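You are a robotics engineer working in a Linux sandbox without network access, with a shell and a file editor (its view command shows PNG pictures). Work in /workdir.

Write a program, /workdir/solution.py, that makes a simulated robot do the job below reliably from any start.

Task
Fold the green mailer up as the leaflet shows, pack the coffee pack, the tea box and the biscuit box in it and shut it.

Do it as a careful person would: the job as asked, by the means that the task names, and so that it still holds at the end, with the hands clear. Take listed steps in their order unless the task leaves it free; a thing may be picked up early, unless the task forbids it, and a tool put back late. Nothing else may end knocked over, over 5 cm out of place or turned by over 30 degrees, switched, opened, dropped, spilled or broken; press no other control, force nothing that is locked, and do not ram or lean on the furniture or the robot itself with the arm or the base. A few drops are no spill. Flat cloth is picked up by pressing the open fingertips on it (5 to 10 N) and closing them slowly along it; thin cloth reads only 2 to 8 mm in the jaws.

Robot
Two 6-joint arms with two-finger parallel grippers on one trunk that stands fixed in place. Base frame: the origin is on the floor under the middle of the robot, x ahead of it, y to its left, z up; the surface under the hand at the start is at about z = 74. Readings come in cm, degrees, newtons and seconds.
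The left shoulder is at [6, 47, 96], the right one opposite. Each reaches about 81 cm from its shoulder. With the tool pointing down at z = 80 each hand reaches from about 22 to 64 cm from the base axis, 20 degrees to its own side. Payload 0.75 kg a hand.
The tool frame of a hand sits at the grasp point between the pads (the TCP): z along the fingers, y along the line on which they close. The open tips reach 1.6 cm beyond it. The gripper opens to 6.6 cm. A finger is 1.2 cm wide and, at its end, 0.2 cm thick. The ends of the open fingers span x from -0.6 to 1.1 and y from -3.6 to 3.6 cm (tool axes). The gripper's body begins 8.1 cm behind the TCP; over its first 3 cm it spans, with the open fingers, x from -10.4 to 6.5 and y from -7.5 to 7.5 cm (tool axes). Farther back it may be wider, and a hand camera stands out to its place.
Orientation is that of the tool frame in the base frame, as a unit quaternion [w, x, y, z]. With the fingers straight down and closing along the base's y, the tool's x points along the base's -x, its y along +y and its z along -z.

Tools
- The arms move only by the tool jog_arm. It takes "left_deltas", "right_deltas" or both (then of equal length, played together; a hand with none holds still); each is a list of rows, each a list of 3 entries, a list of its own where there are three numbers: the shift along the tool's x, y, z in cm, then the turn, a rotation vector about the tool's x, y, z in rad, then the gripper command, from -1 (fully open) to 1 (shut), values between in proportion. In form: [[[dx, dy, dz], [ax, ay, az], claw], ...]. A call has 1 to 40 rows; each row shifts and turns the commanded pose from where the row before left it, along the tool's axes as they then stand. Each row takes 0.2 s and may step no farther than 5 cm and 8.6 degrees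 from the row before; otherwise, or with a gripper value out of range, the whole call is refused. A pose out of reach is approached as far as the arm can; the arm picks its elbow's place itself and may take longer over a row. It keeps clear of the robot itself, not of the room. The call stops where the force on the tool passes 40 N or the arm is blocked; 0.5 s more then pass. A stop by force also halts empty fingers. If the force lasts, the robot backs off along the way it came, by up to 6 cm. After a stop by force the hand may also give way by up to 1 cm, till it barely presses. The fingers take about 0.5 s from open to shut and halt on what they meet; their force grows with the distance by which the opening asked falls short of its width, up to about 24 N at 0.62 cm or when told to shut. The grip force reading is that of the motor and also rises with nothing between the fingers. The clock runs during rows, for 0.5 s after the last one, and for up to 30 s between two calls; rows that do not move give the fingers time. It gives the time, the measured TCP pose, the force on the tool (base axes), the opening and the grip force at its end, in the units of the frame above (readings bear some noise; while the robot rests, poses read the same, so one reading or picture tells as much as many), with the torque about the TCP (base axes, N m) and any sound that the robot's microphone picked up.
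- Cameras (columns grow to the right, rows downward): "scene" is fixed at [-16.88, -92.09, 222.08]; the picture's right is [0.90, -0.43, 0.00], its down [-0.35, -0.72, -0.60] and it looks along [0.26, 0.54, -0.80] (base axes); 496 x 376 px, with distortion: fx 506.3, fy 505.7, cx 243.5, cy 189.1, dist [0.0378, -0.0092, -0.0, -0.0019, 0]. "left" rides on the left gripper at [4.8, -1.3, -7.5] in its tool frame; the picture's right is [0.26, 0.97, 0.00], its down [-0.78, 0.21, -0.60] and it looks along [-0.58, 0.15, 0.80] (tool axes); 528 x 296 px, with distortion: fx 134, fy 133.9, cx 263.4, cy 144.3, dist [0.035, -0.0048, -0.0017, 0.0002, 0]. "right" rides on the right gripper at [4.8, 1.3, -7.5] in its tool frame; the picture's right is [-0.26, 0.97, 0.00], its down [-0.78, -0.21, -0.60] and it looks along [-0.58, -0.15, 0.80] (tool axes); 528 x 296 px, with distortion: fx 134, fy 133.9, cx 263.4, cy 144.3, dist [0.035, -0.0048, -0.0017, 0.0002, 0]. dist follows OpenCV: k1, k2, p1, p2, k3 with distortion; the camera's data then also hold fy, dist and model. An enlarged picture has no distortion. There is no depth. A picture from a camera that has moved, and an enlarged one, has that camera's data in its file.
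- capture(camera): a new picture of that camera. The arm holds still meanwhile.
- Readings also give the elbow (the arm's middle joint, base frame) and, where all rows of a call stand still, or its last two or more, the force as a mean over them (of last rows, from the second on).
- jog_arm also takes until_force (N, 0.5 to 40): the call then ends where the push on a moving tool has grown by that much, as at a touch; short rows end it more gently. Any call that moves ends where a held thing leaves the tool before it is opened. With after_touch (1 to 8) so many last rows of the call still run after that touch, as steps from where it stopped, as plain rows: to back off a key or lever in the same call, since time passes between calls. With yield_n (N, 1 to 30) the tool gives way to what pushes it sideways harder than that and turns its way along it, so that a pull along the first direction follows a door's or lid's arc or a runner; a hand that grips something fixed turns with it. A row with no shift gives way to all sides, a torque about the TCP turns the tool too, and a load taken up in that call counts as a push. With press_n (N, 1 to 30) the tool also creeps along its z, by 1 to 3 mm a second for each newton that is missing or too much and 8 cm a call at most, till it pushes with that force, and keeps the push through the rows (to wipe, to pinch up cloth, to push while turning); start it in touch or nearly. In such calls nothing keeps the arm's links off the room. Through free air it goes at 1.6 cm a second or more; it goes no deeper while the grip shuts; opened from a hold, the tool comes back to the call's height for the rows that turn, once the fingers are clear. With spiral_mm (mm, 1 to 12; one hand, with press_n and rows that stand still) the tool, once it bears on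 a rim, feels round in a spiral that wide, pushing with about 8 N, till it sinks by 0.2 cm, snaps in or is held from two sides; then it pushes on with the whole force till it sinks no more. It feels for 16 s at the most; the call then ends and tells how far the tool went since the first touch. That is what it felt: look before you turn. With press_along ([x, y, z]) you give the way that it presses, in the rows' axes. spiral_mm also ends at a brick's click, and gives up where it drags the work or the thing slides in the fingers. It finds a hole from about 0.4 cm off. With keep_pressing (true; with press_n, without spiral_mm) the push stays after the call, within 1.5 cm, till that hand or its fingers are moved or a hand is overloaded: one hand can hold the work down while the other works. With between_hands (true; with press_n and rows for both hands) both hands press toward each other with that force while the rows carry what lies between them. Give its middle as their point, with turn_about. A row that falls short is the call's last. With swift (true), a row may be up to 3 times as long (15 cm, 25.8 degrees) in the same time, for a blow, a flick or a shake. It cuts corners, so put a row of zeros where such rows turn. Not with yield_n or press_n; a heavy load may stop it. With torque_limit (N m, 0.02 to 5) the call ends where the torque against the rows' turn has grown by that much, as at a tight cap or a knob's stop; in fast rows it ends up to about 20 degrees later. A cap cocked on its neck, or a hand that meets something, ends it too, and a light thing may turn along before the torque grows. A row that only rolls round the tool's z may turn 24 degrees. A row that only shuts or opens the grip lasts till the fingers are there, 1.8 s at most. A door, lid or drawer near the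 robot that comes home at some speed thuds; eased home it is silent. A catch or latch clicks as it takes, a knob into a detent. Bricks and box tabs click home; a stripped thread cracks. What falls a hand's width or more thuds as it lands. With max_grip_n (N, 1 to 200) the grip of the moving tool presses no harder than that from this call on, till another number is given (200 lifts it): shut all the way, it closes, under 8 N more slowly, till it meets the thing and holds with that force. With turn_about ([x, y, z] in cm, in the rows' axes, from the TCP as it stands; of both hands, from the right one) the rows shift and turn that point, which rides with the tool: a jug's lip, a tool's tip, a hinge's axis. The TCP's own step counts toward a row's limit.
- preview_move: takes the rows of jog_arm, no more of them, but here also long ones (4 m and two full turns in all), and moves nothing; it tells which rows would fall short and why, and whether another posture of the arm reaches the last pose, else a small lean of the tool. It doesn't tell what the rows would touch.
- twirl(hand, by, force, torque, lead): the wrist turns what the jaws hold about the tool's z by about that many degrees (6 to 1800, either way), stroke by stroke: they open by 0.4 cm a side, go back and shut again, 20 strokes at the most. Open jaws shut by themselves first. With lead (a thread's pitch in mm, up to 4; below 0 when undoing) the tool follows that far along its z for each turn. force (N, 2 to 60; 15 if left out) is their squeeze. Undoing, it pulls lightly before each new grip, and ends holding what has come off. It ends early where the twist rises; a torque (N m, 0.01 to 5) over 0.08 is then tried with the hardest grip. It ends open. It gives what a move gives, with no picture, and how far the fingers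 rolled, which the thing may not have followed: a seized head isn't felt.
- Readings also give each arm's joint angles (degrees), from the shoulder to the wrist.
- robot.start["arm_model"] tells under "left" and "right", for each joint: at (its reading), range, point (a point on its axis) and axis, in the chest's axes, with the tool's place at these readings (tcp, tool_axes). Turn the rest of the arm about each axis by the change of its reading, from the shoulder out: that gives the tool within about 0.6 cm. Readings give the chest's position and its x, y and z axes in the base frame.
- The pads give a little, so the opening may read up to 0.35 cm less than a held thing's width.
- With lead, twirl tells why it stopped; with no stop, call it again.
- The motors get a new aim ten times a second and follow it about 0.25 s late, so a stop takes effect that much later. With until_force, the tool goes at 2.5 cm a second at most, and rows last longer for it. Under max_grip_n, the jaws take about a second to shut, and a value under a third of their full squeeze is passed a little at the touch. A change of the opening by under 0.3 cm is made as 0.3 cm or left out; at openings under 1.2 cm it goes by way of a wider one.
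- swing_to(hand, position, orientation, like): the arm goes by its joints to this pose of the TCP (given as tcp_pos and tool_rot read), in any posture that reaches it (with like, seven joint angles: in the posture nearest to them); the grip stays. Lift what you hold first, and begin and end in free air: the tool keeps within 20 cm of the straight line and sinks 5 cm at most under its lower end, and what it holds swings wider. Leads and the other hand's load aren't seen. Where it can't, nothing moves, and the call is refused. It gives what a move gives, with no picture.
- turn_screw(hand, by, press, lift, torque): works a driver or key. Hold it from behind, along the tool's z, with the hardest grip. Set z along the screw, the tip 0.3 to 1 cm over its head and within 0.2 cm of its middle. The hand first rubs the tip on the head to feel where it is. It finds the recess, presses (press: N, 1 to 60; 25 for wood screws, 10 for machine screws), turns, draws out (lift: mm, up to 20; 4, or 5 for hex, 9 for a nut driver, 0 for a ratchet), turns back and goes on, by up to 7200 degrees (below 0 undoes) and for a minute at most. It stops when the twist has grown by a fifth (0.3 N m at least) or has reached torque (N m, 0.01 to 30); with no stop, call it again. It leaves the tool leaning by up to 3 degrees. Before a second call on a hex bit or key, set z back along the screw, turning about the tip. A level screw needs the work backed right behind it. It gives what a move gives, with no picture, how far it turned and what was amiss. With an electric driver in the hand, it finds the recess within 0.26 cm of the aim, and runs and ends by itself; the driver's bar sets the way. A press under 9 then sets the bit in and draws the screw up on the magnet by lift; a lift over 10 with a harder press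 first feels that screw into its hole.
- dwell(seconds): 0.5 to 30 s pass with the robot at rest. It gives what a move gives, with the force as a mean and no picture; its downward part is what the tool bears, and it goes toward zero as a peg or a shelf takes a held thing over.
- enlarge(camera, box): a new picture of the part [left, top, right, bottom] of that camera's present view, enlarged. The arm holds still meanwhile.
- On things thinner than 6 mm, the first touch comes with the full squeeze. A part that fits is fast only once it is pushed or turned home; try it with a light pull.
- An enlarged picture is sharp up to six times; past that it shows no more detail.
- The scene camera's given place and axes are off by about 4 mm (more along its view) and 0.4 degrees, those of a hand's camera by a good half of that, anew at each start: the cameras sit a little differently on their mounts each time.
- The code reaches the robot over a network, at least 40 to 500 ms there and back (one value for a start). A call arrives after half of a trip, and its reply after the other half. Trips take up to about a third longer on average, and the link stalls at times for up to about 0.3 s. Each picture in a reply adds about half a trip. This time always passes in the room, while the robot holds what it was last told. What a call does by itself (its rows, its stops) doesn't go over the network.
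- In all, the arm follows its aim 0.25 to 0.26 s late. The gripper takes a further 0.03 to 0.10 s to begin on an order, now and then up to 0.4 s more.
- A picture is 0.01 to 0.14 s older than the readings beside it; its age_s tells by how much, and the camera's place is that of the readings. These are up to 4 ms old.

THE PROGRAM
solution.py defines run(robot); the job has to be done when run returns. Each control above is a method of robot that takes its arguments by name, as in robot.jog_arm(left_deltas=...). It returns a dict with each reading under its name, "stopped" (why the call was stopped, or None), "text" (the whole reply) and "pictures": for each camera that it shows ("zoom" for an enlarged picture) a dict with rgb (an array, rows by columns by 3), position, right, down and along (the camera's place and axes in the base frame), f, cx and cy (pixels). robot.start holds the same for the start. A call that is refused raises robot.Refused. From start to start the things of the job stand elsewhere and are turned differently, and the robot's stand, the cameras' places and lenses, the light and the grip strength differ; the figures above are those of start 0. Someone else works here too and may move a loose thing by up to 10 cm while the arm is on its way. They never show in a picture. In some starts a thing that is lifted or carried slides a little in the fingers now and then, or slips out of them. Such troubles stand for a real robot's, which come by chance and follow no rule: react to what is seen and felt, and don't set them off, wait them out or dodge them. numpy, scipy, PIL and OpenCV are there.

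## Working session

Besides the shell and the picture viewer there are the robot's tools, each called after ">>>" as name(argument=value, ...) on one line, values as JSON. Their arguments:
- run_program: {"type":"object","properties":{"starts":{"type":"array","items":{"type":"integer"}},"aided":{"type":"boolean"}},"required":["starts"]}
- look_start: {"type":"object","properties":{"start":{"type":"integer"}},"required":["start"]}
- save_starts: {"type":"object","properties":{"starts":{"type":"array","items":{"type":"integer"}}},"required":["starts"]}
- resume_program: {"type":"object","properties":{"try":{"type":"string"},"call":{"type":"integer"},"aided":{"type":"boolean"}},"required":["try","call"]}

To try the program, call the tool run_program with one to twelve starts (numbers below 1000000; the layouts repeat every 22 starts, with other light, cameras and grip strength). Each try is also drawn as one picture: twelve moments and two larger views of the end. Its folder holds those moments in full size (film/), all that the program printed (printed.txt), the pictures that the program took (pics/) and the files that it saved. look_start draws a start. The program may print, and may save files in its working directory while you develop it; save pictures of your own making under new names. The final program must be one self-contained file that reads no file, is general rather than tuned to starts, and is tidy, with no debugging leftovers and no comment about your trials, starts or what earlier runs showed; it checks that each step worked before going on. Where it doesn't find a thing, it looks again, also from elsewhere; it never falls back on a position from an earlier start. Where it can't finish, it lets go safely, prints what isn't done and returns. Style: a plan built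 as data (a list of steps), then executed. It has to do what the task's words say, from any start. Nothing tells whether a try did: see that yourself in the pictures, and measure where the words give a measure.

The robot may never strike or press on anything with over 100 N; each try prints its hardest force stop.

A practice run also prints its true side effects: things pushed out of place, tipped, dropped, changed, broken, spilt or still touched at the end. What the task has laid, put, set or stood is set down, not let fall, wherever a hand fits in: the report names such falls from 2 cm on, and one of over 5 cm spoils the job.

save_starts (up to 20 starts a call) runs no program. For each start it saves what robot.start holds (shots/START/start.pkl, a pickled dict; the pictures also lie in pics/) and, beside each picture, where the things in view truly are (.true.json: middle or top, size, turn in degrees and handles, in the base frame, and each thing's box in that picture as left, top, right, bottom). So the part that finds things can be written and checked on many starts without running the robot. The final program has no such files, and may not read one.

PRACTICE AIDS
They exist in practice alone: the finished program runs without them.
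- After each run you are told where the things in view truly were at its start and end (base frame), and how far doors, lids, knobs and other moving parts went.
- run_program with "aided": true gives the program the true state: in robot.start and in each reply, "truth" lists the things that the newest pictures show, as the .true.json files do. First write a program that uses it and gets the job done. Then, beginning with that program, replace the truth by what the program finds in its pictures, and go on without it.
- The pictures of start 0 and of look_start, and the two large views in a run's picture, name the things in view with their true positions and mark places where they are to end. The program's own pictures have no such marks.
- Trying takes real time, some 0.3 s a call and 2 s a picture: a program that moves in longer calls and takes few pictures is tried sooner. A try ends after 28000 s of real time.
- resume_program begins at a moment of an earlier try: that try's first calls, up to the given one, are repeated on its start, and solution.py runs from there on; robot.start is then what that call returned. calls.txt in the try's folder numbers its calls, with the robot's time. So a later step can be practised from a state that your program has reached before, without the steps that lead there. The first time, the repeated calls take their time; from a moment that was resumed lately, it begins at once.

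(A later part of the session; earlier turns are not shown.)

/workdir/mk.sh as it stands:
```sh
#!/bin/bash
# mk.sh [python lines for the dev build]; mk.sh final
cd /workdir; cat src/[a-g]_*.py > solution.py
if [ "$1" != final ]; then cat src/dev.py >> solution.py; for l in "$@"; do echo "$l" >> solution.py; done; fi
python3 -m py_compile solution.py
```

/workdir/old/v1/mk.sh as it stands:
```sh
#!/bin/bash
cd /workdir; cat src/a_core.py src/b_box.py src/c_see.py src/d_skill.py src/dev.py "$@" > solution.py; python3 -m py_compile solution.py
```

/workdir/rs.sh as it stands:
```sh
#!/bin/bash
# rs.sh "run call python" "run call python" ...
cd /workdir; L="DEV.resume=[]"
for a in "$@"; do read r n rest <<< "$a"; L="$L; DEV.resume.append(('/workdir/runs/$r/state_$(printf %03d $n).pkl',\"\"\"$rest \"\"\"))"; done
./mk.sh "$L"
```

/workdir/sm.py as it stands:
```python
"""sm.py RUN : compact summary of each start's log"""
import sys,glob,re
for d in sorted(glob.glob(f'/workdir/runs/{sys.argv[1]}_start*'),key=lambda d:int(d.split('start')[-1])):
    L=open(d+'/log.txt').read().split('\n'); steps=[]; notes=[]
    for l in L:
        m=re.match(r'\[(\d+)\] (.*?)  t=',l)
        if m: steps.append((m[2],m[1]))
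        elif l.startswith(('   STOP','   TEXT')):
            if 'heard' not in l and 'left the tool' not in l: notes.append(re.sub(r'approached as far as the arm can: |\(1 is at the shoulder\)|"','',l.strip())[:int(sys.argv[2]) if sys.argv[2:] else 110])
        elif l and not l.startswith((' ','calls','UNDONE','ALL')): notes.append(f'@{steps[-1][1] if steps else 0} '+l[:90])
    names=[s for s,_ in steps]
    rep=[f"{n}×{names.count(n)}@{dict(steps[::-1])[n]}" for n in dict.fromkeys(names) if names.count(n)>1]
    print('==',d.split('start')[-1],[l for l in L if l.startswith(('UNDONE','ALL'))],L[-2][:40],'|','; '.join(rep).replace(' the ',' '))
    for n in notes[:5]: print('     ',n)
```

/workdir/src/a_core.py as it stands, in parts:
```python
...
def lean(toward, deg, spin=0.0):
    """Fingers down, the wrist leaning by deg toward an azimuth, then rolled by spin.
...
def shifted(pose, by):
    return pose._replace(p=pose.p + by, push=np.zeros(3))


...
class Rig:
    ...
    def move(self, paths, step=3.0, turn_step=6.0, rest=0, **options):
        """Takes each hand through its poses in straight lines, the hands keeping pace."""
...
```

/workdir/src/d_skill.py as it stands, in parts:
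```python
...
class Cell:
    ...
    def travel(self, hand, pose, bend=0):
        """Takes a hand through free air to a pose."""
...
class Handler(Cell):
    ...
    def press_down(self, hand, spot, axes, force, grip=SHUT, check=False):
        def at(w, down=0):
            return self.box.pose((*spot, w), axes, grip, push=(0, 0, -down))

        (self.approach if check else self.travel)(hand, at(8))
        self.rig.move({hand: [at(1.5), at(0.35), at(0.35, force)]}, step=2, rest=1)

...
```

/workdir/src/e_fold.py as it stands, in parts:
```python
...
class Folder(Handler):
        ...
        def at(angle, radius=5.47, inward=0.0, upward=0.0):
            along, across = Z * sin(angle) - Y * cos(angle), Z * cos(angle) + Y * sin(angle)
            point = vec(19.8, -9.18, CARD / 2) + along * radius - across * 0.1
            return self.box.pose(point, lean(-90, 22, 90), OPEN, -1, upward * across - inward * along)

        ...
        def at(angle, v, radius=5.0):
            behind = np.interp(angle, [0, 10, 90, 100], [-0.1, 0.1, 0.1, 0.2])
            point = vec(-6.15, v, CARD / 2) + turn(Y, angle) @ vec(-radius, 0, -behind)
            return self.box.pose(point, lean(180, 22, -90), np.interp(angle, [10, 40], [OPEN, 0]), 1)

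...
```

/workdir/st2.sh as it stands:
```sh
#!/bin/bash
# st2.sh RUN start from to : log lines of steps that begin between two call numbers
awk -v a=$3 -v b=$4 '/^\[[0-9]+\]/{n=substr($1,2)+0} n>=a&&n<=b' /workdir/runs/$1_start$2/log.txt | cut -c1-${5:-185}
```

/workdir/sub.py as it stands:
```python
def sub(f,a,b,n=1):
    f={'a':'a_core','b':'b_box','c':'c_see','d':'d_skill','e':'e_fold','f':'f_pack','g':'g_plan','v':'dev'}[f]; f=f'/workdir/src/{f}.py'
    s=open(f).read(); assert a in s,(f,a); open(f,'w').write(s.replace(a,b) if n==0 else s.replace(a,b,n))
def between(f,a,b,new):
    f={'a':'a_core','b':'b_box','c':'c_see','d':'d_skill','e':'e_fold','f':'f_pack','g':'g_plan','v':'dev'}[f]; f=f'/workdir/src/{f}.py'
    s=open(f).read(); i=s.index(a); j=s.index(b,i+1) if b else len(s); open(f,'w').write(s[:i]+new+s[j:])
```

>>> run_program(starts=[35,25,40,31,18,53], aided=true)

```text
start 35: the program ran to its end; ended at 521 s after 219 calls; force stops 0; side effects: none; picture: runs/084_start35/film.png
truly, at the start (base frame, cm): green mailer middle [26.7, 2.2, 74.1], turned -95.0 degrees; coffee pack middle [22.5, 34.0, 75.6], turned -172.0 degrees; green mailer inside top [27.1, 2.1, 74.3], turned -95.0 degrees; tea box middle [56.1, 26.1, 75.5], turned -170.0 degrees; biscuit box middle [35.9, -34.1, 75.3], turned 124.0 degrees; green mailer left inner wall middle [28.6, 22.5, 74.1], turned to 0.0 degrees (shut 90.0, open 0.0); green mailer left wall top middle [28.3, 19.1, 74.1], turned to 0.0 degrees (shut 90.0, open 0.0); green mailer left back ear middle [37.0, 14.0, 74.1], turned to 0.0 degrees (shut 90.0, open 0.0); green mailer left outer wall middle [28.0, 15.6, 74.1], turned to 0.0 degrees (shut 90.0, open 0.0); green mailer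 right outer wall middle [25.4, -11.3, 74.1], turned to 0.0 degrees (shut 90.0, open 0.0); green mailer right back ear middle [34.6, -11.4, 74.1], turned to 0.0 degrees (shut 90.0, open 0.0); green mailer right wall top middle [25.1, -14.7, 74.1], turned to 0.0 degrees (shut 90.0, open 0.0); green mailer right inner wall middle [24.7, -18.2, 74.1], turned to 0.0 degrees (shut 90.0, open 0.0); green mailer left lid wing middle [46.3, 11.9, 74.1], turned to 0.0 degrees (shut 90.0, open 0.0); green mailer back wall middle [36.0, 1.3, 74.1], turned to -0.0 degrees (shut 90.0, open 0.0); green mailer right front ear middle [16.3, -9.6, 74.1], turned to -0.0 degrees (shut 90.0, open 0.0)
truly, at the end (base frame, cm): green mailer middle [31.6, 0.5, 74.2], turned -93.0 degrees; coffee pack middle [30.1, 39.2, 75.6], turned -89.0 degrees; green mailer inside top [32.0, 0.5, 74.3], turned -93.0 degrees; tea box middle [52.5, 38.9, 75.5], turned -90.0 degrees; biscuit box middle [36.6, -38.9, 75.3], turned 90.0 degrees; green mailer right inner wall middle [30.4, -19.8, 74.2], turned to -0.0 degrees (shut 90.0, open 0.0); green mailer left inner wall middle [32.8, 20.9, 74.2], turned to -0.0 degrees (shut 90.0, open 0.0); green mailer right wall top middle [30.6, -16.4, 74.2], turned to -0.0 degrees (shut 90.0, open 0.0); green mailer left wall top middle [32.6, 17.5, 74.2], turned to -0.0 degrees (shut 90.0, open 0.0); green mailer left front ear middle [23.2, 13.8, 74.2], turned to 0.0 degrees (shut 90.0, open 0.0); green mailer right outer wall middle [30.8, -12.9, 74.2], turned to 0.0 degrees (shut 90.0, open 0.0)
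truly, parts that move: green mailer left inner wall turns from 90 (shut) to 0 (open) degrees: 0 at the start, 0 to 0 on the way, -0 at the end; green mailer left wall top turns from 90 (shut) to 0 (open) degrees: 0 at the start, 0 to 0 on the way, -0 at the end; green mailer left back ear turns from 90 (shut) to 0 (open) degrees: 0 at the start, 0 to 0.1 on the way, 0.1 at the end; green mailer left outer wall turns from 90 (shut) to 0 (open) degrees: 0 at the start, 0 to 0 on the way, 0 at the end; green mailer right outer wall turns from 90 (shut) to 0 (open) degrees: 0 at the start, 0 to 0 on the way, 0 at the end; green mailer right back ear turns from 90 (shut) to 0 (open) degrees: 0 at the start, 0 to 0 on the way, 0 at the end; green mailer right wall top turns from 90 (shut) to 0 (open) degrees: 0 at the start, 0 to 0 on the way, -0 at the end; green mailer right inner wall turns from 90 (shut) to 0 (open) degrees: 0 at the start, 0 to 0 on the way, -0 at the end

start 25: the program ran to its end; ended at 545 s after 235 calls; force stops 0; side effects: none; picture: runs/084_start25/film.png
truly, at the start (base frame, cm): green mailer middle [23.7, 0.2, 74.1], turned -85.0 degrees; coffee pack middle [29.1, 36.5, 75.6], turned -63.0 degrees; green mailer inside top [24.1, 0.2, 74.3], turned -85.0 degrees; tea box middle [52.2, 27.9, 75.5], turned -49.0 degrees; biscuit box middle [42.7, -30.3, 75.3], turned 104.0 degrees; green mailer right back ear middle [33.8, -11.8, 74.1], turned to 0.0 degrees (shut 90.0, open 0.0); green mailer right outer wall middle [24.8, -13.3, 74.1], turned to 0.0 degrees (shut 90.0, open 0.0); green mailer right wall top middle [25.0, -16.8, 74.1], turned to 0.0 degrees (shut 90.0, open 0.0); green mailer right lid wing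 middle [43.1, -9.9, 74.1], turned to 0.0 degrees (shut 90.0, open 0.0); green mailer right inner wall middle [25.3, -20.2, 74.1], turned to 0.0 degrees (shut 90.0, open 0.0); green mailer back wall middle [33.0, 0.9, 74.1], turned to -0.0 degrees (shut 90.0, open 0.0); green mailer lid middle [42.1, 1.6, 74.1], turned to -0.0 degrees (shut 90.0, open 0.0); green mailer right front ear middle [15.6, -13.3, 74.1], turned to -0.0 degrees (shut 90.0, open 0.0); green mailer left back ear middle [31.8, 13.6, 74.1], turned to 0.0 degrees (shut 90.0, open 0.0); green mailer tuck flap middle [50.8, 2.3, 74.1], turned to -0.0 degrees (shut 90.0, open 0.0); green mailer left lid wing middle [41.3, 13.1, 74.1], turned to 0.0 degrees (shut 90.0, open 0.0)
truly, at the end (base frame, cm): green mailer middle [43.6, -2.8, 74.1], turned -91.0 degrees; coffee pack middle [29.6, 38.9, 75.6], turned -90.0 degrees; green mailer inside top [44.0, -2.8, 74.3], turned -91.0 degrees; tea box middle [51.9, 38.8, 75.5], turned -91.0 degrees; biscuit box middle [41.6, -39.6, 75.3], turned 89.0 degrees; green mailer left inner wall middle [43.9, 17.7, 74.2], turned to 0.1 degrees (shut 90.0, open 0.0); green mailer right inner wall middle [43.3, -23.2, 74.2], turned to 0.1 degrees (shut 90.0, open 0.0); green mailer right lid wing middle [48.7, -14.2, 86.5], turned to 20.9 degrees (shut 90.0, open 0.0); green mailer left lid wing middle [49.8, 8.7, 86.5], turned to 0.2 degrees (shut 90.0, open 0.0); green mailer left wall top middle [43.9, 14.2, 74.2], turned to 1.0 degrees (shut 90.0, open 0.0); green mailer right wall top middle [43.4, -19.7, 74.2], turned to 0.2 degrees (shut 90.0, open 0.0); green mailer left front ear middle [37.1, 10.1, 77.1], turned to -1.4 degrees (shut 90.0, open 0.0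); green mailer left outer wall middle [43.8, 10.7, 74.1], turned to 0.0 degrees (shut 90.0, open 0.0); green mailer right front ear middle [36.7, -15.4, 77.1], turned to -1.2 degrees (shut 90.0, open 0.0); green mailer right outer wall middle [43.4, -16.3, 74.2], turned to 0.0 degrees (shut 90.0, open 0.0); green mailer left back ear middle [51.8, 9.1, 77.2], turned to -43.2 degrees (shut 90.0, open 0.0)
truly, parts that move: green mailer right back ear turns from 90 (shut) to 0 (open) degrees: 0 at the start, -76.4 to 0 on the way, -43.2 at the end; green mailer right outer wall turns from 90 (shut) to 0 (open) degrees: 0 at the start, 0 to 0.5 on the way, 0 at the end; green mailer right wall top turns from 90 (shut) to 0 (open) degrees: 0 at the start, -0.4 to 0.2 on the way, 0.2 at the end; green mailer right lid wing turns from 90 (shut) to 0 (open) degrees: 0 at the start, 0 to 46.2 on the way, 20.9 at the end; green mailer right inner wall turns from 90 (shut) to 0 (open) degrees: 0 at the start, 0 to 0.5 on the way, 0.1 at the end; green mailer back wall turns from 90 (shut) to 0 (open) degrees: -0 at the start, -0.6 to 161.6 on the way, 90.4 at the end; green mailer lid turns from 90 (shut) to 0 (open) degrees: -0 at the start, -8.9 to 7.7 on the way, -0.1 at the end; green mailer right front ear turns from 90 (shut) to 0 (open) degrees: -0 at the start, -1.2 to -0 on the way, -1.2 at the end

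start 40: the program ran to its end; ended at 615 s after 255 calls; force stops 0; side effects: none; picture: runs/084_start40/film.png
truly, at the start (base frame, cm): green mailer middle [33.8, -3.8, 74.1], turned -118.0 degrees; coffee pack middle [21.8, 31.3, 75.6], turned -8.0 degrees; green mailer inside top [34.1, -4.0, 74.3], turned -118.0 degrees; tea box middle [41.9, 29.5, 75.5], turned 116.0 degrees; biscuit box middle [41.2, -31.8, 75.3], turned 48.0 degrees; green mailer right outer wall middle [27.4, -15.7, 74.1], turned to 0.0 degrees (shut 90.0, open 0.0); green mailer back wall middle [42.0, -8.3, 74.1], turned to -0.0 degrees (shut 90.0, open 0.0); green mailer right back ear middle [35.8, -19.4, 74.1], turned to 0.0 degrees (shut 90.0, open 0.0); green mailer right wall top middle [25.7, -18.8, 74.1], turned to 0.0 degrees (shut 90.0, open 0.0); green mailer left inner wall middle [43.5, 14.1, 74.1], turned to 0.0 degrees (shut 90.0, open 0.0); green mailer left front ear middle [31.8, 11.7, 74.1], turned to -0.0 degrees (shut 90.0, open 0.0); green mailer front wall middle [25.6, 0.6, 74.1], turned to 0.0 degrees (shut 90.0, open 0.0); green mailer left wall top middle [41.9, 11.1, 74.1], turned to 0.0 degrees (shut 90.0, open 0.0); green mailer right front ear middle [19.7, -10.7, 74.1], turned to -0.0 degrees (shut 90.0, open 0.0); green mailer right inner wall middle [24.1, -21.8, 74.1], turned to 0.0 degrees (shut 90.0, open 0.0); green mailer left outer wall middle [40.2, 8.0, 74.1], turned to 0.0 degrees (shut 90.0, open 0.0)
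truly, at the end (base frame, cm): green mailer middle [43.5, -2.2, 74.2], turned -89.0 degrees; green mailer inside top [43.9, -2.2, 74.3], turned -89.0 degrees; tea box middle [41.9, 38.8, 75.5], turned 90.0 degrees; biscuit box middle [41.3, -39.3, 75.3], turned 90.0 degrees; green mailer left inner wall middle [43.3, 18.2, 74.2], turned to 0.4 degrees (shut 90.0, open 0.0); green mailer right inner wall middle [43.7, -22.6, 74.2], turned to 0.2 degrees (shut 90.0, open 0.0); green mailer right lid wing middle [49.7, -13.5, 86.6], turned to 21.4 degrees (shut 90.0, open 0.0); green mailer left lid wing middle [50.4, 9.4, 86.5], turned to 0.2 degrees (shut 90.0, open 0.0); green mailer right wall top middle [43.6, -19.2, 74.2], turned to 0.2 degrees (shut 90.0, open 0.0); green mailer left wall top middle [43.3, 14.8, 74.2], turned to 1.1 degrees (shut 90.0, open 0.0); green mailer right front ear middle [36.8, -15.0, 77.1], turned to -0.1 degrees (shut 90.0, open 0.0); green mailer left front ear middle [36.5, 10.5, 77.1], turned to -1.3 degrees (shut 90.0, open 0.0); green mailer right outer wall middle [43.6, -15.7, 74.2], turned to 0.0 degrees (shut 90.0, open 0.0); green mailer left outer wall middle [43.3, 11.3, 74.1], turned to -0.0 degrees (shut 90.0, open 0.0); green mailer left back ear middle [51.1, 10.3, 77.1], turned to -29.4 degrees (shut 90.0, open 0.0); green mailer right back ear middle [51.4, -14.5, 77.1], turned to -31.2 degrees (shut 90.0, open 0.0)
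truly, parts that move: green mailer right outer wall turns from 90 (shut) to 0 (open) degrees: 0 at the start, 0 to 2 on the way, 0 at the end; green mailer back wall turns from 90 (shut) to 0 (open) degrees: -0 at the start, -0.7 to 155.5 on the way, 85.9 at the end; green mailer right back ear turns from 90 (shut) to 0 (open) degrees: 0 at the start, -56.8 to 0 on the way, -31.2 at the end; green mailer right wall top turns from 90 (shut) to 0 (open) degrees: 0 at the start, -0.5 to 0.2 on the way, 0.2 at the end; green mailer left inner wall turns from 90 (shut) to 0 (open) degrees: 0 at the start, 0 to 0.6 on the way, 0.4 at the end; green mailer left front ear turns from 90 (shut) to 0 (open) degrees: -0 at the start, -1.4 to 0.1 on the way, -1.3 at the end; green mailer front wall turns from 90 (shut) to 0 (open) degrees: 0 at the start, 0 to 132.6 on the way, 78.3 at the end; green mailer left wall top turns from 90 (shut) to 0 (open) degrees: 0 at the start, -0.5 to 1.1 on the way, 1.1 at the end

start 31: the program ran to its end; ended at 619 s after 237 calls; force stops 0; side effects: none; picture: runs/084_start31/film.png
truly, at the start (base frame, cm): green mailer middle [32.1, 9.1, 74.1], turned -117.0 degrees; coffee pack middle [30.6, 45.2, 75.6], turned 71.0 degrees; green mailer inside top [32.4, 9.0, 74.3], turned -117.0 degrees; tea box middle [50.6, 34.3, 75.5], turned -74.0 degrees; biscuit box middle [43.5, -33.0, 75.3], turned 13.0 degrees; green mailer right outer wall middle [26.0, -2.9, 74.1], turned to 0.0 degrees (shut 90.0, open 0.0); green mailer right wall top middle [24.5, -6.0, 74.1], turned to 0.0 degrees (shut 90.0, open 0.0); green mailer right back ear middle [34.6, -6.4, 74.1], turned to 0.0 degrees (shut 90.0, open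 0.0); green mailer right inner wall middle [22.9, -9.1, 74.1], turned to 0.0 degrees (shut 90.0, open 0.0); green mailer right front ear middle [18.2, 1.9, 74.1], turned to -0.0 degrees (shut 90.0, open 0.0); green mailer back wall middle [40.4, 5.0, 74.1], turned to -0.0 degrees (shut 90.0, open 0.0); green mailer front wall middle [23.8, 13.3, 74.1], turned to 0.0 degrees (shut 90.0, open 0.0); green mailer right lid wing middle [43.5, -9.5, 74.1], turned to 0.0 degrees (shut 90.0, open 0.0); green mailer left inner wall middle [41.3, 27.4, 74.1], turned to 0.0 degrees (shut 90.0, open 0.0); green mailer left front ear middle [29.6, 24.6, 74.1], turned to -0.0 degrees (shut 90.0, open 0.0); green mailer left wall top middle [39.7, 24.3, 74.1], turned to 0.0 degrees (shut 90.0, open 0.0)
truly, at the end (base frame, cm): green mailer middle [43.5, -1.8, 74.2], turned -89.0 degrees; coffee pack middle [30.6, 45.2, 75.6], turned 71.0 degrees; green mailer inside top [43.9, -1.8, 74.3], turned -89.0 degrees; tea box middle [49.8, 39.1, 75.5], turned -89.0 degrees; biscuit box middle [43.5, -38.8, 75.3], turned -90.0 degrees; green mailer left inner wall middle [43.3, 18.6, 74.2], turned to 0.3 degrees (shut 90.0, open 0.0); green mailer right inner wall middle [43.7, -22.2, 74.2], turned to 0.2 degrees (shut 90.0, open 0.0); green mailer right lid wing middle [48.8, -13.1, 86.5], turned to 25.5 degrees (shut 90.0, open 0.0); green mailer left lid wing middle [49.5, 9.8, 86.5], turned to 0.4 degrees (shut 90.0, open 0.0); green mailer left wall top middle [43.3, 15.2, 74.2], turned to 1.1 degrees (shut 90.0, open 0.0); green mailer right wall top middle [43.7, -18.8, 74.2], turned to 0.3 degrees (shut 90.0, open 0.0); green mailer right front ear middle [36.9, -14.6, 77.1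], turned to -1.3 degrees (shut 90.0, open 0.0); green mailer left front ear middle [36.6, 10.9, 77.1], turned to -1.4 degrees (shut 90.0, open 0.0); green mailer right outer wall middle [43.6, -15.3, 74.2], turned to 0.0 degrees (shut 90.0, open 0.0); green mailer left outer wall middle [43.3, 11.7, 74.1], turned to -0.0 degrees (shut 90.0, open 0.0); green mailer right back ear middle [51.6, -13.7, 77.2], turned to -42.3 degrees (shut 90.0, open 0.0)
truly, parts that move: green mailer right outer wall turns from 90 (shut) to 0 (open) degrees: 0 at the start, 0 to 2.2 on the way, 0 at the end; green mailer right wall top turns from 90 (shut) to 0 (open) degrees: 0 at the start, -0.4 to 0.3 on the way, 0.3 at the end; green mailer right back ear turns from 90 (shut) to 0 (open) degrees: 0 at the start, -75.2 to 0 on the way, -42.3 at the end; green mailer right inner wall turns from 90 (shut) to 0 (open) degrees: 0 at the start, 0 to 0.5 on the way, 0.2 at the end; green mailer right front ear turns from 90 (shut) to 0 (open) degrees: -0 at the start, -1.3 to -0 on the way, -1.3 at the end; green mailer back wall turns from 90 (shut) to 0 (open) degrees: -0 at the start, -0.8 to 161.3 on the way, 90 at the end; green mailer front wall turns from 90 (shut) to 0 (open) degrees: 0 at the start, 0 to 135.1 on the way, 79.9 at the end; green mailer right lid wing turns from 90 (shut) to 0 (open) degrees: 0 at the start, 0 to 53.4 on the way, 25.5 at the end

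start 18: the program ran to its end; ended at 683 s after 264 calls; force stops 0; side effects: none; picture: runs/084_start18/film.png
truly, at the start (base frame, cm): green mailer middle [33.8, -3.8, 74.1], turned -118.0 degrees; coffee pack middle [21.8, 31.3, 75.6], turned -8.0 degrees; green mailer inside top [34.1, -4.0, 74.3], turned -118.0 degrees; tea box middle [41.9, 29.5, 75.5], turned 116.0 degrees; biscuit box middle [41.2, -31.8, 75.3], turned 48.0 degrees; green mailer left inner wall middle [43.5, 14.1, 74.1], turned to 0.0 degrees (shut 90.0, open 0.0); green mailer back wall middle [42.0, -8.3, 74.1], turned to -0.0 degrees (shut 90.0, open 0.0); green mailer right outer wall middle [27.4, -15.7, 74.1], turned to 0.0 degrees (shut 90.0, open 0.0); green mailer left wall top middle [41.9, 11.1, 74.1], turned to 0.0 degrees (shut 90.0, open 0.0); green mailer right back ear middle [35.8, -19.4, 74.1], turned to 0.0 degrees (shut 90.0, open 0.0); green mailer front wall middle [25.6, 0.6, 74.1], turned to 0.0 degrees (shut 90.0, open 0.0); green mailer right wall top middle [25.7, -18.8, 74.1], turned to 0.0 degrees (shut 90.0, open 0.0); green mailer left front ear middle [31.8, 11.7, 74.1], turned to -0.0 degrees (shut 90.0, open 0.0); green mailer right front ear middle [19.7, -10.7, 74.1], turned to -0.0 degrees (shut 90.0, open 0.0); green mailer left outer wall middle [40.2, 8.0, 74.1], turned to 0.0 degrees (shut 90.0, open 0.0); green mailer lid middle [50.0, -12.6, 74.1], turned to -0.0 degrees (shut 90.0, open 0.0)
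truly, at the end (base frame, cm): green mailer middle [43.1, -2.6, 74.2], turned -89.0 degrees; coffee pack middle [30.1, 47.8, 75.6], turned -92.0 degrees; green mailer inside top [43.5, -2.6, 74.3], turned -89.0 degrees; tea box middle [41.9, 38.8, 75.5], turned 90.0 degrees; biscuit box middle [41.3, -39.2, 75.3], turned 90.0 degrees; green mailer right inner wall middle [43.6, -23.0, 74.2], turned to 0.2 degrees (shut 90.0, open 0.0); green mailer left inner wall middle [42.5, 17.8, 74.2], turned to 0.3 degrees (shut 90.0, open 0.0); green mailer left lid wing middle [48.7, 9.1, 86.5], turned to 0.2 degrees (shut 90.0, open 0.0); green mailer right lid wing middle [48.2, -13.7, 86.5], turned to 27.7 degrees (shut 90.0, open 0.0); green mailer right wall top middle [43.5, -19.6, 74.2], turned to 0.1 degrees (shut 90.0, open 0.0); green mailer left wall top middle [42.6, 14.4, 74.2], turned to 0.9 degrees (shut 90.0, open 0.0); green mailer right front ear middle [36.6, -15.5, 77.1], turned to -0.8 degrees (shut 90.0, open 0.0); green mailer right outer wall middle [43.4, -16.1, 74.2], turned to 0.0 degrees (shut 90.0, open 0.0); green mailer left front ear middle [36.0, 10.0, 77.1], turned to -1.4 degrees (shut 90.0, open 0.0); green mailer left outer wall middle [42.7, 10.9, 74.1], turned to -0.0 degrees (shut 90.0, open 0.0); green mailer left back ear middle [50.7, 9.6, 77.2], turned to -42.5 degrees (shut 90.0, open 0.0)
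truly, parts that move: green mailer left inner wall turns from 90 (shut) to 0 (open) degrees: 0 at the start, 0 to 0.7 on the way, 0.3 at the end; green mailer back wall turns from 90 (shut) to 0 (open) degrees: -0 at the start, -0.8 to 161.4 on the way, 90.8 at the end; green mailer right outer wall turns from 90 (shut) to 0 (open) degrees: 0 at the start, 0 to 0.6 on the way, 0 at the end; green mailer left wall top turns from 90 (shut) to 0 (open) degrees: 0 at the start, -0.6 to 0.9 on the way, 0.9 at the end; green mailer right back ear turns from 90 (shut) to 0 (open) degrees: 0 at the start, -75.5 to 0.1 on the way, -42.6 at the end; green mailer front wall turns from 90 (shut) to 0 (open) degrees: 0 at the start, 0 to 134.2 on the way, 79.3 at the end; green mailer right wall top turns from 90 (shut) to 0 (open) degrees: 0 at the start, -0.5 to 0.2 on the way, 0.1 at the end; green mailer left front ear turns from 90 (shut) to 0 (open) degrees: -0 at the start, -1.4 to 0.1 on the way, -1.4 at the end

start 53: the program ran to its end; ended at 549 s after 227 calls; force stops 0; side effects: none; picture: runs/084_start53/film.png
truly, at the start (base frame, cm): green mailer middle [32.1, 9.2, 74.1], turned -117.0 degrees; coffee pack middle [30.6, 45.2, 75.6], turned 71.0 degrees; green mailer inside top [32.4, 9.0, 74.3], turned -117.0 degrees; tea box middle [50.5, 34.3, 75.5], turned -74.0 degrees; biscuit box middle [43.6, -33.0, 75.3], turned 13.0 degrees; green mailer right outer wall middle [26.0, -2.9, 74.1], turned to 0.0 degrees (shut 90.0, open 0.0); green mailer right wall top middle [24.5, -6.0, 74.1], turned to 0.0 degrees (shut 90.0, open 0.0); green mailer right back ear middle [34.6, -6.3, 74.1], turned to 0.0 degrees (shut 90.0,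 open 0.0); green mailer right inner wall middle [22.9, -9.1, 74.1], turned to 0.0 degrees (shut 90.0, open 0.0); green mailer right front ear middle [18.2, 1.9, 74.1], turned to -0.0 degrees (shut 90.0, open 0.0); green mailer back wall middle [40.4, 5.0, 74.1], turned to -0.0 degrees (shut 90.0, open 0.0); green mailer front wall middle [23.8, 13.3, 74.1], turned to 0.0 degrees (shut 90.0, open 0.0); green mailer right lid wing middle [43.5, -9.5, 74.1], turned to 0.0 degrees (shut 90.0, open 0.0); green mailer left inner wall middle [41.2, 27.4, 74.1], turned to 0.0 degrees (shut 90.0, open 0.0); green mailer left wall top middle [39.7, 24.3, 74.1], turned to 0.0 degrees (shut 90.0, open 0.0); green mailer lid middle [48.6, 0.9, 74.1], turned to -0.0 degrees (shut 90.0, open 0.0)
truly, at the end (base frame, cm): green mailer middle [43.2, -1.8, 74.2], turned -89.0 degrees; coffee pack middle [30.6, 45.2, 75.6], turned 71.0 degrees; green mailer inside top [43.6, -1.8, 74.3], turned -89.0 degrees; tea box middle [50.2, 38.8, 75.5], turned -90.0 degrees; biscuit box middle [43.9, -39.2, 75.3], turned -90.0 degrees; green mailer right inner wall middle [43.4, -22.3, 74.2], turned to 0.2 degrees (shut 90.0, open 0.0); green mailer left inner wall middle [43.0, 18.6, 74.3], turned to 0.6 degrees (shut 90.0, open 0.0); green mailer left lid wing middle [50.2, 9.8, 86.5], turned to 0.2 degrees (shut 90.0, open 0.0); green mailer right lid wing middle [49.7, -13.2, 86.6], turned to 19.4 degrees (shut 90.0, open 0.0); green mailer right wall top middle [43.4, -18.8, 74.2], turned to -0.2 degrees (shut 90.0, open 0.0); green mailer left wall top middle [43.1, 15.1, 74.2], turned to 1.1 degrees (shut 90.0, open 0.0); green mailer right front ear middle [36.6, -14.6, 77.1], turned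 to -0.2 degrees (shut 90.0, open 0.0); green mailer left front ear middle [36.3, 10.8, 77.1], turned to -0.8 degrees (shut 90.0, open 0.0); green mailer right outer wall middle [43.4, -15.3, 74.2], turned to 0.0 degrees (shut 90.0, open 0.0); green mailer left outer wall middle [43.1, 11.7, 74.2], turned to -0.0 degrees (shut 90.0, open 0.0); green mailer left back ear middle [51.0, 10.5, 77.1], turned to -32.5 degrees (shut 90.0, open 0.0)
truly, parts that move: green mailer right outer wall turns from 90 (shut) to 0 (open) degrees: 0 at the start, 0 to 2.1 on the way, 0 at the end; green mailer right wall top turns from 90 (shut) to 0 (open) degrees: 0 at the start, -0.5 to 0 on the way, -0.2 at the end; green mailer right back ear turns from 90 (shut) to 0 (open) degrees: 0 at the start, -61.8 to 0 on the way, -34.2 at the end; green mailer right inner wall turns from 90 (shut) to 0 (open) degrees: 0 at the start, 0 to 0.6 on the way, 0.2 at the end; green mailer right front ear turns from 90 (shut) to 0 (open) degrees: -0 at the start, -0.2 to -0 on the way, -0.2 at the end; green mailer back wall turns from 90 (shut) to 0 (open) degrees: -0 at the start, -0.6 to 157 on the way, 85.7 at the end; green mailer front wall turns from 90 (shut) to 0 (open) degrees: 0 at the start, 0 to 133.4 on the way, 78.7 at the end; green mailer right lid wing turns from 90 (shut) to 0 (open) degrees: 0 at the start, 0 to 27.4 on the way, 19.4 at the end
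```

```bash
cd /workdir; python3 sm.py 084; for d in runs/084_start*; do grep -A3 'raise the front wall' $d/log.txt | grep -v '^\[\|^calls' | cut -c1-130; done; ./st2.sh 084 35 40 230 150 | grep -v '^   look' | head -60
```

```text
== 18 [] calls 264 pics 84 real 554 cpu 100 | lift right wing×2@132
== 25 [] calls 235 pics 75 real 476 cpu 91 | 
== 31 [] calls 237 pics 76 real 525 cpu 93 | lift right wing×2@105
== 35 ['UNDONE lift the right wing'] calls 219 pics 69 real 435 cpu 79 | lift right wing×4@128
== 40 [] calls 255 pics 89 real 519 cpu 99 | 
      @83 set the coffee pack aside: the hand cannot get over the coffee pack
== 53 [] calls 227 pics 77 real 481 cpu 91 | lay blank straight×2@85
   look #264 [43.4 -2.4  1.9]  err [-0.05  0.1   0.89] [0.98, 0.98, 0.98, 0.97, 0.96]  FW=81/79 BW=91
   look #235 [43.6 -2.3 -0.5]  err [0.01 0.22 0.57] [0.98, 0.96, 0.98, 0.98, 0.97]  FW=82/80 BW=90
   look #237 [43.6 -1.8  0.7]  err [ 0.03  0.04 -0.72] [0.99, 0.98, 0.99, 0.98, 0.98]  FW=82/80 BW=90
   look #255 [43.7 -2.   1. ]  err [-0.06  0.12 -0.03] [0.99, 0.98, 0.98, 0.97, 0.95]  FW=80/78 BW=85
   look #227 [43.3 -1.8  0.7]  err [ 0.08  0.08 -0.81] [0.98, 0.98, 0.99, 0.98, 0.99]  FW=81/79 BW=84 LBE=-23/-32 RBE=-16/-34!
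[45] set the tea box aside  t=91
   good #50 tea 2 [ 55.6  25.8 279.9] 0.98 err [-0.01 -0.07  0.52] 
   good #52 tea 1 [ 55.7  25.8 279.9] 0.98 err [ 0.11 -0.07  0.52] 
   good #67 tea 2 [52.1 38.7  0. ] 0.98 err [0.09 0.03 0.62] 
[67] set the biscuit box aside  t=182
   good #72 bis 2 [ 35.2 -34.4  34.1] 0.99 err [-0.15 -0.06  0.72] 
   good #74 bis 1 [ 35.2 -34.3  33.5] 0.99 err [-0.24 -0.    0.12] 
   good #86 bis 2 [ 36.  -39.2  -0.9] 0.99 err [-0.1  -0.05 -0.28] 
[86] set the coffee pack aside  t=221
   good #95 cof 2 [24.  34.8 96. ] 0.95 err [ 0.2  -0.11  0.62] 
   good #97 cof 1 [ 23.9  35.  276. ] 0.96 err [0.14 0.14 0.62] 
   good #112 cof 2 [29.8 39.  -0.9] 0.98 err [ 0.15  0.04 -1.28] 
[112] lay the blank straight  t=278
[128] lift the right wing  t=310
   off #139 r tip [18.14 -8.58  4.45] d [-1.62  1.38 -0.77] F [-1. -2. -4.] gap 6.59
[150] lift the right wing  t=360
   off #160 r tip [18.47 -9.52  2.92] d [-1.31  1.8   0.17] F [ 3.  2. -4.] gap 6.59
   off #161 r tip [18.2  -8.72  4.44] d [-1.57  1.25 -0.79] F [-1. -2. -3.] gap 6.59
[172] lift the right wing  t=411
   off #182 r tip [18.45 -9.48  2.82] d [-1.33  1.85  0.07] F [-1. -1. -3.] gap 6.59
   off #183 r tip [18.23 -8.63  4.61] d [-1.54  1.34 -0.62] F [-2. -2. -3.] gap 6.59
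[194] lift the right wing  t=460
   off #205 r tip [18.11 -8.78  4.48] d [-1.66  1.18 -0.74] F [-3. -1. -3.] gap 6.59
UNDONE lift the right wing
calls 219 pics 69 real 435 cpu 79
```

```bash
cd /workdir && ./st2.sh 084 35 100 230 170 | grep  '^   look\|^\['; for r in 081 082 083 084; do for d in runs/${r}_start*; do echo -n "$(basename $d): "; awk '/^\[/{p=($0~/lift the right wing/)} p&&/look/{s="-"; if(match($0,/RW=[0-9-]+/)) s=substr($0,RSTART,RLENGTH); printf "%s ", s}' $d/log.txt; echo -n "| "; done; echo; done; ./rs.sh "084_start35 128 DEV.watch=['lift'];DEV.split=1;TRIES=1;DEV.fine=1;DEV.stop='bend'"
```

```text
[112] lay the blank straight  t=278
   look #128 [31.  -0.2 -4.3]  err [0.01 0.   0.3 ] [1.0, 1.0, 1.0, 1.0, 0.99] 
[128] lift the right wing  t=310
   look #150 [31.  -0.1 -4.1]  err [0.01 0.04 0.5 ] [1.0, 1.0, 1.0, 1.0, 0.99] 
[150] lift the right wing  t=360
   look #172 [31.  -0.  -3.9]  err [-0.05  0.02  0.67] [1.0, 1.0, 1.0, 1.0, 0.99] 
[172] lift the right wing  t=411
   look #194 [31.1  0.1 -3.6]  err [-0.01 -0.02  0.97] [1.0, 1.0, 1.0, 1.0, 0.99] 
[194] lift the right wing  t=460
   look #216 [31.1  0.3 -3.6]  err [0.02 0.06 0.04] [1.0, 1.0, 1.0, 1.0, 0.99] 
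081_start10: RW=21 | 081_start11: - RW=26 | 081_start12: RW=17 | 081_start13: RW=20 | 081_start14: RW=18 | 081_start15: RW=17 | 081_start16: - RW=20 | 081_start9: RW=17 | 
082_start17: - - RW=29 | 082_start18: | 082_start19: RW=5 RW=23 | 082_start22: - RW=23 | 082_start23: RW=20 | 082_start27: - RW=19 | 082_start31: - RW=23 | 082_start9: RW=20 | 
083_start18: RW=22 | 083_start24: RW=4 RW=26 | 083_start25: RW=3 RW=22 | 083_start30: RW=23 | 083_start31: RW=17 | 083_start32: RW=22 | 083_start35: - RW=4 RW=21 | 083_start40: RW=22 | 
084_start18: RW=4 RW=27 | 084_start25: RW=19 | 084_start31: RW=5 RW=25 | 084_start35: - - - - | 084_start40: RW=20 | 084_start53: RW=17 | 
```

>>> resume_program(try="084_start35", call=128, aided=true)

```text
start 35: the program ran to its end; ended at 426 s after 93 calls; force stops 0; side effects: none; picture: runs/085_start35/film.png
truly, at the start (base frame, cm): green mailer middle [26.7, 2.2, 74.1], turned -95.0 degrees; coffee pack middle [22.5, 34.0, 75.6], turned -172.0 degrees; green mailer inside top [27.1, 2.1, 74.3], turned -95.0 degrees; tea box middle [56.1, 26.1, 75.5], turned -170.0 degrees; biscuit box middle [35.9, -34.1, 75.3], turned 124.0 degrees; green mailer left inner wall middle [28.6, 22.5, 74.1], turned to 0.0 degrees (shut 90.0, open 0.0); green mailer left wall top middle [28.3, 19.1, 74.1], turned to 0.0 degrees (shut 90.0, open 0.0); green mailer left back ear middle [37.0, 14.0, 74.1], turned to 0.0 degrees (shut 90.0, open 0.0); green mailer left outer wall middle [28.0, 15.6, 74.1], turned to 0.0 degrees (shut 90.0, open 0.0); green mailer right outer wall middle [25.4, -11.3, 74.1], turned to 0.0 degrees (shut 90.0, open 0.0); green mailer right back ear middle [34.6, -11.4, 74.1], turned to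 0.0 degrees (shut 90.0, open 0.0); green mailer right wall top middle [25.1, -14.7, 74.1], turned to 0.0 degrees (shut 90.0, open 0.0); green mailer right inner wall middle [24.7, -18.2, 74.1], turned to 0.0 degrees (shut 90.0, open 0.0); green mailer left lid wing middle [46.3, 11.9, 74.1], turned to 0.0 degrees (shut 90.0, open 0.0); green mailer back wall middle [36.0, 1.3, 74.1], turned to -0.0 degrees (shut 90.0, open 0.0); green mailer right front ear middle [16.3, -9.6, 74.1], turned to -0.0 degrees (shut 90.0, open 0.0)
truly, at the end (base frame, cm): green mailer middle [31.5, 0.2, 74.2], turned -94.0 degrees; coffee pack middle [30.1, 39.2, 75.6], turned -89.0 degrees; green mailer inside top [31.9, 0.2, 74.3], turned -94.0 degrees; tea box middle [52.5, 38.9, 75.5], turned -90.0 degrees; biscuit box middle [36.6, -38.9, 75.3], turned 90.0 degrees; green mailer left inner wall middle [33.0, 20.6, 74.2], turned to -0.0 degrees (shut 90.0, open 0.0); green mailer right inner wall middle [30.1, -20.1, 74.2], turned to -0.0 degrees (shut 90.0, open 0.0); green mailer left wall top middle [32.7, 17.2, 74.2], turned to 0.0 degrees (shut 90.0, open 0.0); green mailer right wall top middle [30.4, -16.7, 74.2], turned to 0.0 degrees (shut 90.0, open 0.0); green mailer left back ear middle [41.6, 12.3, 74.2], turned to 0.1 degrees (shut 90.0, open 0.0); green mailer right back ear middle [39.8, -13.1, 74.2], turned to 0.0 degrees (shut 90.0, open 0.0); green mailer left outer wall middle [32.5, 13.7, 74.2], turned to 0.0 degrees (shut 90.0, open 0.0); green mailer right outer wall middle [30.6, -13.2, 74.2], turned to -0.0 degrees (shut 90.0, open 0.0); green mailer left lid wing middle [50.8, 10.5, 74.2], turned to 0.2 degrees (shut 90.0, open 0.0); green mailer right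 lid wing middle [49.2, -12.6, 74.3], turned to 3.3 degrees (shut 90.0, open 0.0); green mailer left front ear middle [23.3, 13.6, 74.2], turned to 0.0 degrees (shut 90.0, open 0.0)
truly, parts that move: green mailer left inner wall turns from 90 (shut) to 0 (open) degrees: 0 at the start, 0 to 0 on the way, -0 at the end; green mailer left wall top turns from 90 (shut) to 0 (open) degrees: 0 at the start, 0 to 0 on the way, 0 at the end; green mailer left back ear turns from 90 (shut) to 0 (open) degrees: 0 at the start, 0 to 0.1 on the way, 0.1 at the end; green mailer left outer wall turns from 90 (shut) to 0 (open) degrees: 0 at the start, 0 to 0 on the way, 0 at the end; green mailer right outer wall turns from 90 (shut) to 0 (open) degrees: 0 at the start, 0 to 0 on the way, -0 at the end; green mailer right back ear turns from 90 (shut) to 0 (open) degrees: 0 at the start, 0 to 0 on the way, 0 at the end; green mailer right wall top turns from 90 (shut) to 0 (open) degrees: 0 at the start, 0 to 0 on the way, 0 at the end; green mailer right inner wall turns from 90 (shut) to 0 (open) degrees: 0 at the start, 0 to 0 on the way, -0 at the end
```

```bash
cd /workdir && cut -c1-150 runs/085_start35/log.txt | sed -n '3,42p'
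```

```text
    #129 jog l [19.7  5.2  8. ] d[-0.1  0.2 -0. ] F[-14.   9.   1.] g0.0 |  M [-0.  -0.  -0.3] 
    #132 jog l [19.7  4.9  1.6] d[-0.1 -0.1  0.1] F[ 2. -2.  2.] g0.0 |  M [-0.  -0.  -0.3] 
    #134 jog l [19.6  5.   0.4] d[-0.2 -0.   0.1] F[-6.  5.  5.] g0.0 |  M [-0.  -0.  -0.3] 
    #136 jog l [19.6  4.9  0.3] d[-0.2 -0.1 -0.1] F[ 5. -4. 19.] g0.0 |  M [-0.  -0.  -0.3] 
    #138 jog r [ 19.6 -12.4   7.5] d[-0.2  0.1  0.1] F[-8. -6.  2.] g6.59 |  M [-0.  -0.  -0.3] 
    #140 jog r [ 19.7 -12.2   2.4] d[-0.1  0.3  0.1] F[2. 2. 3.] g6.59 |  M [-0.  -0.  -0.3] 
    #142 jog r [ 19.6 -12.2   1.4] d[-0.2  0.2  0.1] F[0. 0. 2.] g6.59 |  M [-0.  -0.  -0.3] 
    #144 jog r [ 19.6 -12.2   1.2] d[-0.2  0.2 -0.1] F[-2. -3.  5.] g6.58 |  M [-0.  -0.  -0.3] 
    #146 jog r [ 19.7 -11.7   1.3] d[-0.1 -0.2 -0.1] F[-7. -6.  3.] g6.59 |  M [-0.  -0.  -0.3] 
    #148 jog r [ 19.6 -11.4   1.2] d[-0.2  0.1 -0.1] F[  4. -10.  -3.] g6.59 |  M [-0.  -0.  -0.3] 
    #150 jog r [ 19.6 -11.4   1.3] d[-0.2  0.1 -0. ] F[  3. -11.  -3.] g6.59 |  M [-0.   0.1 -0.3] 
    #152 jog r [ 19.6 -11.4   1.3] d[-0.2  0.1 -0. ] F[  2. -12.  -2.] g6.59 | RW=1 M [-0.   0.1 -0.3] 
    #154 jog r [ 19.6 -11.3   1.4] d[-0.2  0.2  0.1] F[ -0. -12.  -3.] g6.59 |  M [-0.   0.1 -0.3] 
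    #156 jog r [ 19.5 -11.3   1.4] d[-0.3  0.2  0.1] F[  2. -11.  -2.] g6.59 | RW=3 M [-0.   0.1 -0.3] 
    #158 jog r [ 19.6 -11.2   1.5] d[-0.2  0.3  0.2] F[ -2. -14.  -2.] g6.59 |  M [-0.   0.1 -0.3] 
    #160 jog r [ 19.6 -11.3   1.6] d[-0.2  0.3  0.1] F[ -2. -13.  -3.] g6.59 | RW=4 M [-0.   0.1 -0.3] 
    #162 jog r [ 19.7 -11.2   1.7] d[-0.1  0.3  0.2] F[  2. -11.  -2.] g6.59 |  M [-0.   0.2 -0.3] 
    #164 jog r [ 19.6 -11.2   1.7] d[-0.2  0.3  0.1] F[  3. -11.  -3.] g6.59 | RW=6 M [-0.   0.2 -0.3] 
    #166 jog r [ 19.6 -11.1   1.8] d[-0.2  0.3  0.1] F[  4. -11.  -3.] g6.59 |  M [-0.   0.2 -0.3] 
    #168 jog r [ 19.7 -11.1   1.9] d[-0.1  0.4  0.1] F[  2. -10.  -3.] g6.59 | RW=7 M [-0.   0.2 -0.3] 
    #170 jog r [ 19.7 -11.1   2. ] d[-0.1  0.3  0.1] F[  1. -12.  -2.] g6.59 | RW=8 M [-0.   0.2 -0.3] 
    #172 jog r [ 19.7 -11.1   2.1] d[-0.1  0.4  0.1] F[  1. -11.  -3.] g6.59 | RW=9 M [-0.   0.2 -0.3] 
    #174 jog r [ 19.6 -11.    2.2] d[-0.2  0.4  0.1] F[ 4. -8. -2.] g6.59 |  M [-0.   0.2 -0.3] 
    #176 jog r [ 19.6 -11.    2.2] d[-0.2  0.4 -0. ] F[ 4. -9. -3.] g6.59 | RW=11 M [-0.   0.2 -0.3] 
    #178 jog r [ 19.6 -11.    2.3] d[-0.2  0.4 -0. ] F[ 6. -8. -3.] g6.59 |  M [-0.   0.2 -0.3] 
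    #180 jog r [ 19.7 -11.    2.4] d[-0.1  0.4 -0.1] F[ 3. -9. -4.] g6.59 | RW=12 M [-0.   0.2 -0.3] 
    #182 jog r [ 19.7 -11.    2.5] d[-0.1  0.4 -0.1] F[ 7. -7. -5.] g6.59 |  M [-0.   0.2 -0.3] 
    #184 jog r [ 19.7 -10.9   2.6] d[-0.1  0.4 -0.1] F[ 7. -8. -4.] g6.59 | RW=14 M [-0.   0.2 -0.3] 
    #186 jog r [ 19.6 -10.9   2.6] d[-0.2  0.4 -0.1] F[ 5. -7. -4.] g6.59 |  M [-0.   0.2 -0.3] 
    #188 jog r [ 19.6 -10.8   2.9] d[-0.2  0.4 -0.2] F[ 5. -7. -4.] g6.59 | RW=18 M [-0.   0.2 -0.3] 
    #190 jog r [18.4 -9.4  3.4] d[-1.4  1.6 -0.2] F[-1. -2. -4.] g6.59 | RW=3 M [-0.   0.2 -0.3] 
    #192 jog r [18.3 -9.3  3.6] d[-1.5  1.6 -0.3] F[-1. -1. -4.] g6.59 |  M [-0.   0.2 -0.3] 
    #194 jog r [18.3 -9.2  3.7] d[-1.5  1.5 -0.5] F[-1. -1. -5.] g6.59 |  M [-0.   0.2 -0.3] 
    #196 jog r [18.2 -9.1  3.9] d[-1.6  1.4 -0.7] F[-0. -1. -4.] g6.59 |  M [-0.   0.2 -0.3] 
    #198 jog r [18.4 -8.9  4.6] d[-1.4  1.4 -0.4] F[-3. -2. -3.] g6.59 |  M [-0.   0.2 -0.3] 
    #200 jog r [18.4 -8.6  4.8] d[-1.4  1.3 -0.4] F[-3. -3. -2.] g6.59 |  M [-0.   0.2 -0.3] 
    #202 jog r [19.7 -9.9  5. ] d[-0.1  0.1 -0.2] F[-3. -1. -4.] g6.59 |  M [-0.   0.2 -0.3] 
    #204 jog r [ 19.8 -10.9   6. ] d[-0.   0.1 -0.3] F[ 9.  5. -3.] g6.59 |  M [-0.   0.2 -0.3] 
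    #206 jog r [ 19.5 -13.3   7. ] d[-0.2  0.2 -0.3] F[ 8.  7. -2.] g6.59 |  M [-0.   0.2 -0.3] 
    #208 jog l [20.   4.7  1.2] d[ 0.1 -0.3  0.8] F[-4.  3. -2.] g0.0 |  M [-0.   0.2 -0.3] 
```

```bash
cd /workdir && cat > /tmp/e.py <<'E'
from sub import *
between('e',"        rig, force, outside = self.rig, 12, 6.4","        rig.move({'right': [at(45), at(45, 7)",'''        def pressed(angle):
            return at(angle, inward=np.interp(angle, [0, 14, 27, 45], [13, 19, 19, 10]), upward=min(1 + angle / 4, 3))

        rig, outside = self.rig, 6.4
        self.press_down('left', (19.8, 5), lean(90, 20), 27, check=True)
        self.travel('right', shifted(at(0, outside), 6 * Z))
        rig.move({'right': [shifted(at(0, outside), Z), at(0, outside), at(0, outside, upward=-2)]}, step=1.5, rest=1)
        rig.move({'right': at(0, upward=-2)}, step=0.3)
        rig.move({'right': at(0, inward=13, upward=-3)}, rest=2)
        rig.move({'right': [at(0, inward=13, upward=up) for up in (-2, -1.2, -0.5, 0, 0.5)]})
        for first, last in ((0, 7), (7, 15), (15, 45)):
            rig.move({'right': [*map(pressed, np.linspace(first, last, 8)[1:])]}, rest=2)
''')
E
python3 /tmp/e.py; grep -m1 'lift the right' runs/082_start17/log.txt runs/083_start24/log.txt runs/082_start27/log.txt;  O="DEV.watch=['lift'];TRIES=1;DEV.fine=1;DEV.stop='bend'"; ./rs.sh "084_start35 128 $O"
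```

```text
runs/082_start17/log.txt:[102] lift the right wing  t=234
runs/083_start24/log.txt:[121] lift the right wing  t=252
runs/082_start27/log.txt:[133] lift the right wing  t=291
```

>>> resume_program(try="084_start35", call=128, aided=true)

```text
start 35: the program ran to its end; ended at 372 s after 35 calls; force stops 0; side effects: none; picture: runs/086_start35/film.png
truly, at the start (base frame, cm): green mailer middle [26.7, 2.2, 74.1], turned -95.0 degrees; coffee pack middle [22.5, 34.0, 75.6], turned -172.0 degrees; green mailer inside top [27.1, 2.1, 74.3], turned -95.0 degrees; tea box middle [56.1, 26.1, 75.5], turned -170.0 degrees; biscuit box middle [35.9, -34.1, 75.3], turned 124.0 degrees; green mailer left inner wall middle [28.6, 22.5, 74.1], turned to 0.0 degrees (shut 90.0, open 0.0); green mailer left wall top middle [28.3, 19.1, 74.1], turned to 0.0 degrees (shut 90.0, open 0.0); green mailer left back ear middle [37.0, 14.0, 74.1], turned to 0.0 degrees (shut 90.0, open 0.0); green mailer left outer wall middle [28.0, 15.6, 74.1], turned to 0.0 degrees (shut 90.0, open 0.0); green mailer right outer wall middle [25.4, -11.3, 74.1], turned to 0.0 degrees (shut 90.0, open 0.0); green mailer right back ear middle [34.6, -11.4, 74.1], turned to 0.0 degrees (shut 90.0, open 0.0); green mailer right wall top middle [25.1, -14.7, 74.1], turned to 0.0 degrees (shut 90.0, open 0.0); green mailer right inner wall middle [24.7, -18.2, 74.1], turned to 0.0 degrees (shut 90.0, open 0.0); green mailer left lid wing middle [46.3, 11.9, 74.1], turned to 0.0 degrees (shut 90.0, open 0.0); green mailer back wall middle [36.0, 1.3, 74.1], turned to -0.0 degrees (shut 90.0, open 0.0); green mailer right front ear middle [16.3, -9.6, 74.1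], turned to -0.0 degrees (shut 90.0, open 0.0)
truly, at the end (base frame, cm): green mailer middle [31.4, 0.4, 74.2], turned -94.0 degrees; coffee pack middle [30.1, 39.2, 75.6], turned -89.0 degrees; green mailer inside top [31.8, 0.4, 74.3], turned -94.0 degrees; tea box middle [52.5, 38.9, 75.5], turned -90.0 degrees; biscuit box middle [36.6, -38.9, 75.3], turned 90.0 degrees; green mailer left inner wall middle [32.9, 20.7, 74.2], turned to -0.0 degrees (shut 90.0, open 0.0); green mailer right inner wall middle [30.0, -20.0, 74.2], turned to -0.0 degrees (shut 90.0, open 0.0); green mailer left wall top middle [32.7, 17.3, 74.2], turned to 0.0 degrees (shut 90.0, open 0.0); green mailer right wall top middle [30.2, -16.6, 74.2], turned to 0.0 degrees (shut 90.0, open 0.0); green mailer left back ear middle [41.5, 12.4, 74.2], turned to 0.1 degrees (shut 90.0, open 0.0); green mailer right back ear middle [39.7, -13.0, 74.2], turned to 0.0 degrees (shut 90.0, open 0.0); green mailer left outer wall middle [32.4, 13.8, 74.2], turned to 0.0 degrees (shut 90.0, open 0.0); green mailer right outer wall middle [30.5, -13.1, 74.2], turned to -0.0 degrees (shut 90.0, open 0.0); green mailer left lid wing middle [50.8, 10.6, 74.2], turned to 0.3 degrees (shut 90.0, open 0.0); green mailer right lid wing middle [49.1, -12.5, 74.3], turned to 3.3 degrees (shut 90.0, open 0.0); green mailer left front ear middle [23.2, 13.7, 74.2], turned to 0.0 degrees (shut 90.0, open 0.0)
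truly, parts that move: green mailer left inner wall turns from 90 (shut) to 0 (open) degrees: 0 at the start, 0 to 0 on the way, -0 at the end; green mailer left wall top turns from 90 (shut) to 0 (open) degrees: 0 at the start, 0 to 0 on the way, 0 at the end; green mailer left back ear turns from 90 (shut) to 0 (open) degrees: 0 at the start, 0 to 0.1 on the way, 0.1 at the end; green mailer left outer wall turns from 90 (shut) to 0 (open) degrees: 0 at the start, 0 to 0 on the way, 0 at the end; green mailer right outer wall turns from 90 (shut) to 0 (open) degrees: 0 at the start, 0 to 0 on the way, -0 at the end; green mailer right back ear turns from 90 (shut) to 0 (open) degrees: 0 at the start, 0 to 0 on the way, 0 at the end; green mailer right wall top turns from 90 (shut) to 0 (open) degrees: 0 at the start, 0 to 0 on the way, 0 at the end; green mailer right inner wall turns from 90 (shut) to 0 (open) degrees: 0 at the start, 0 to 0 on the way, -0 at the end
```

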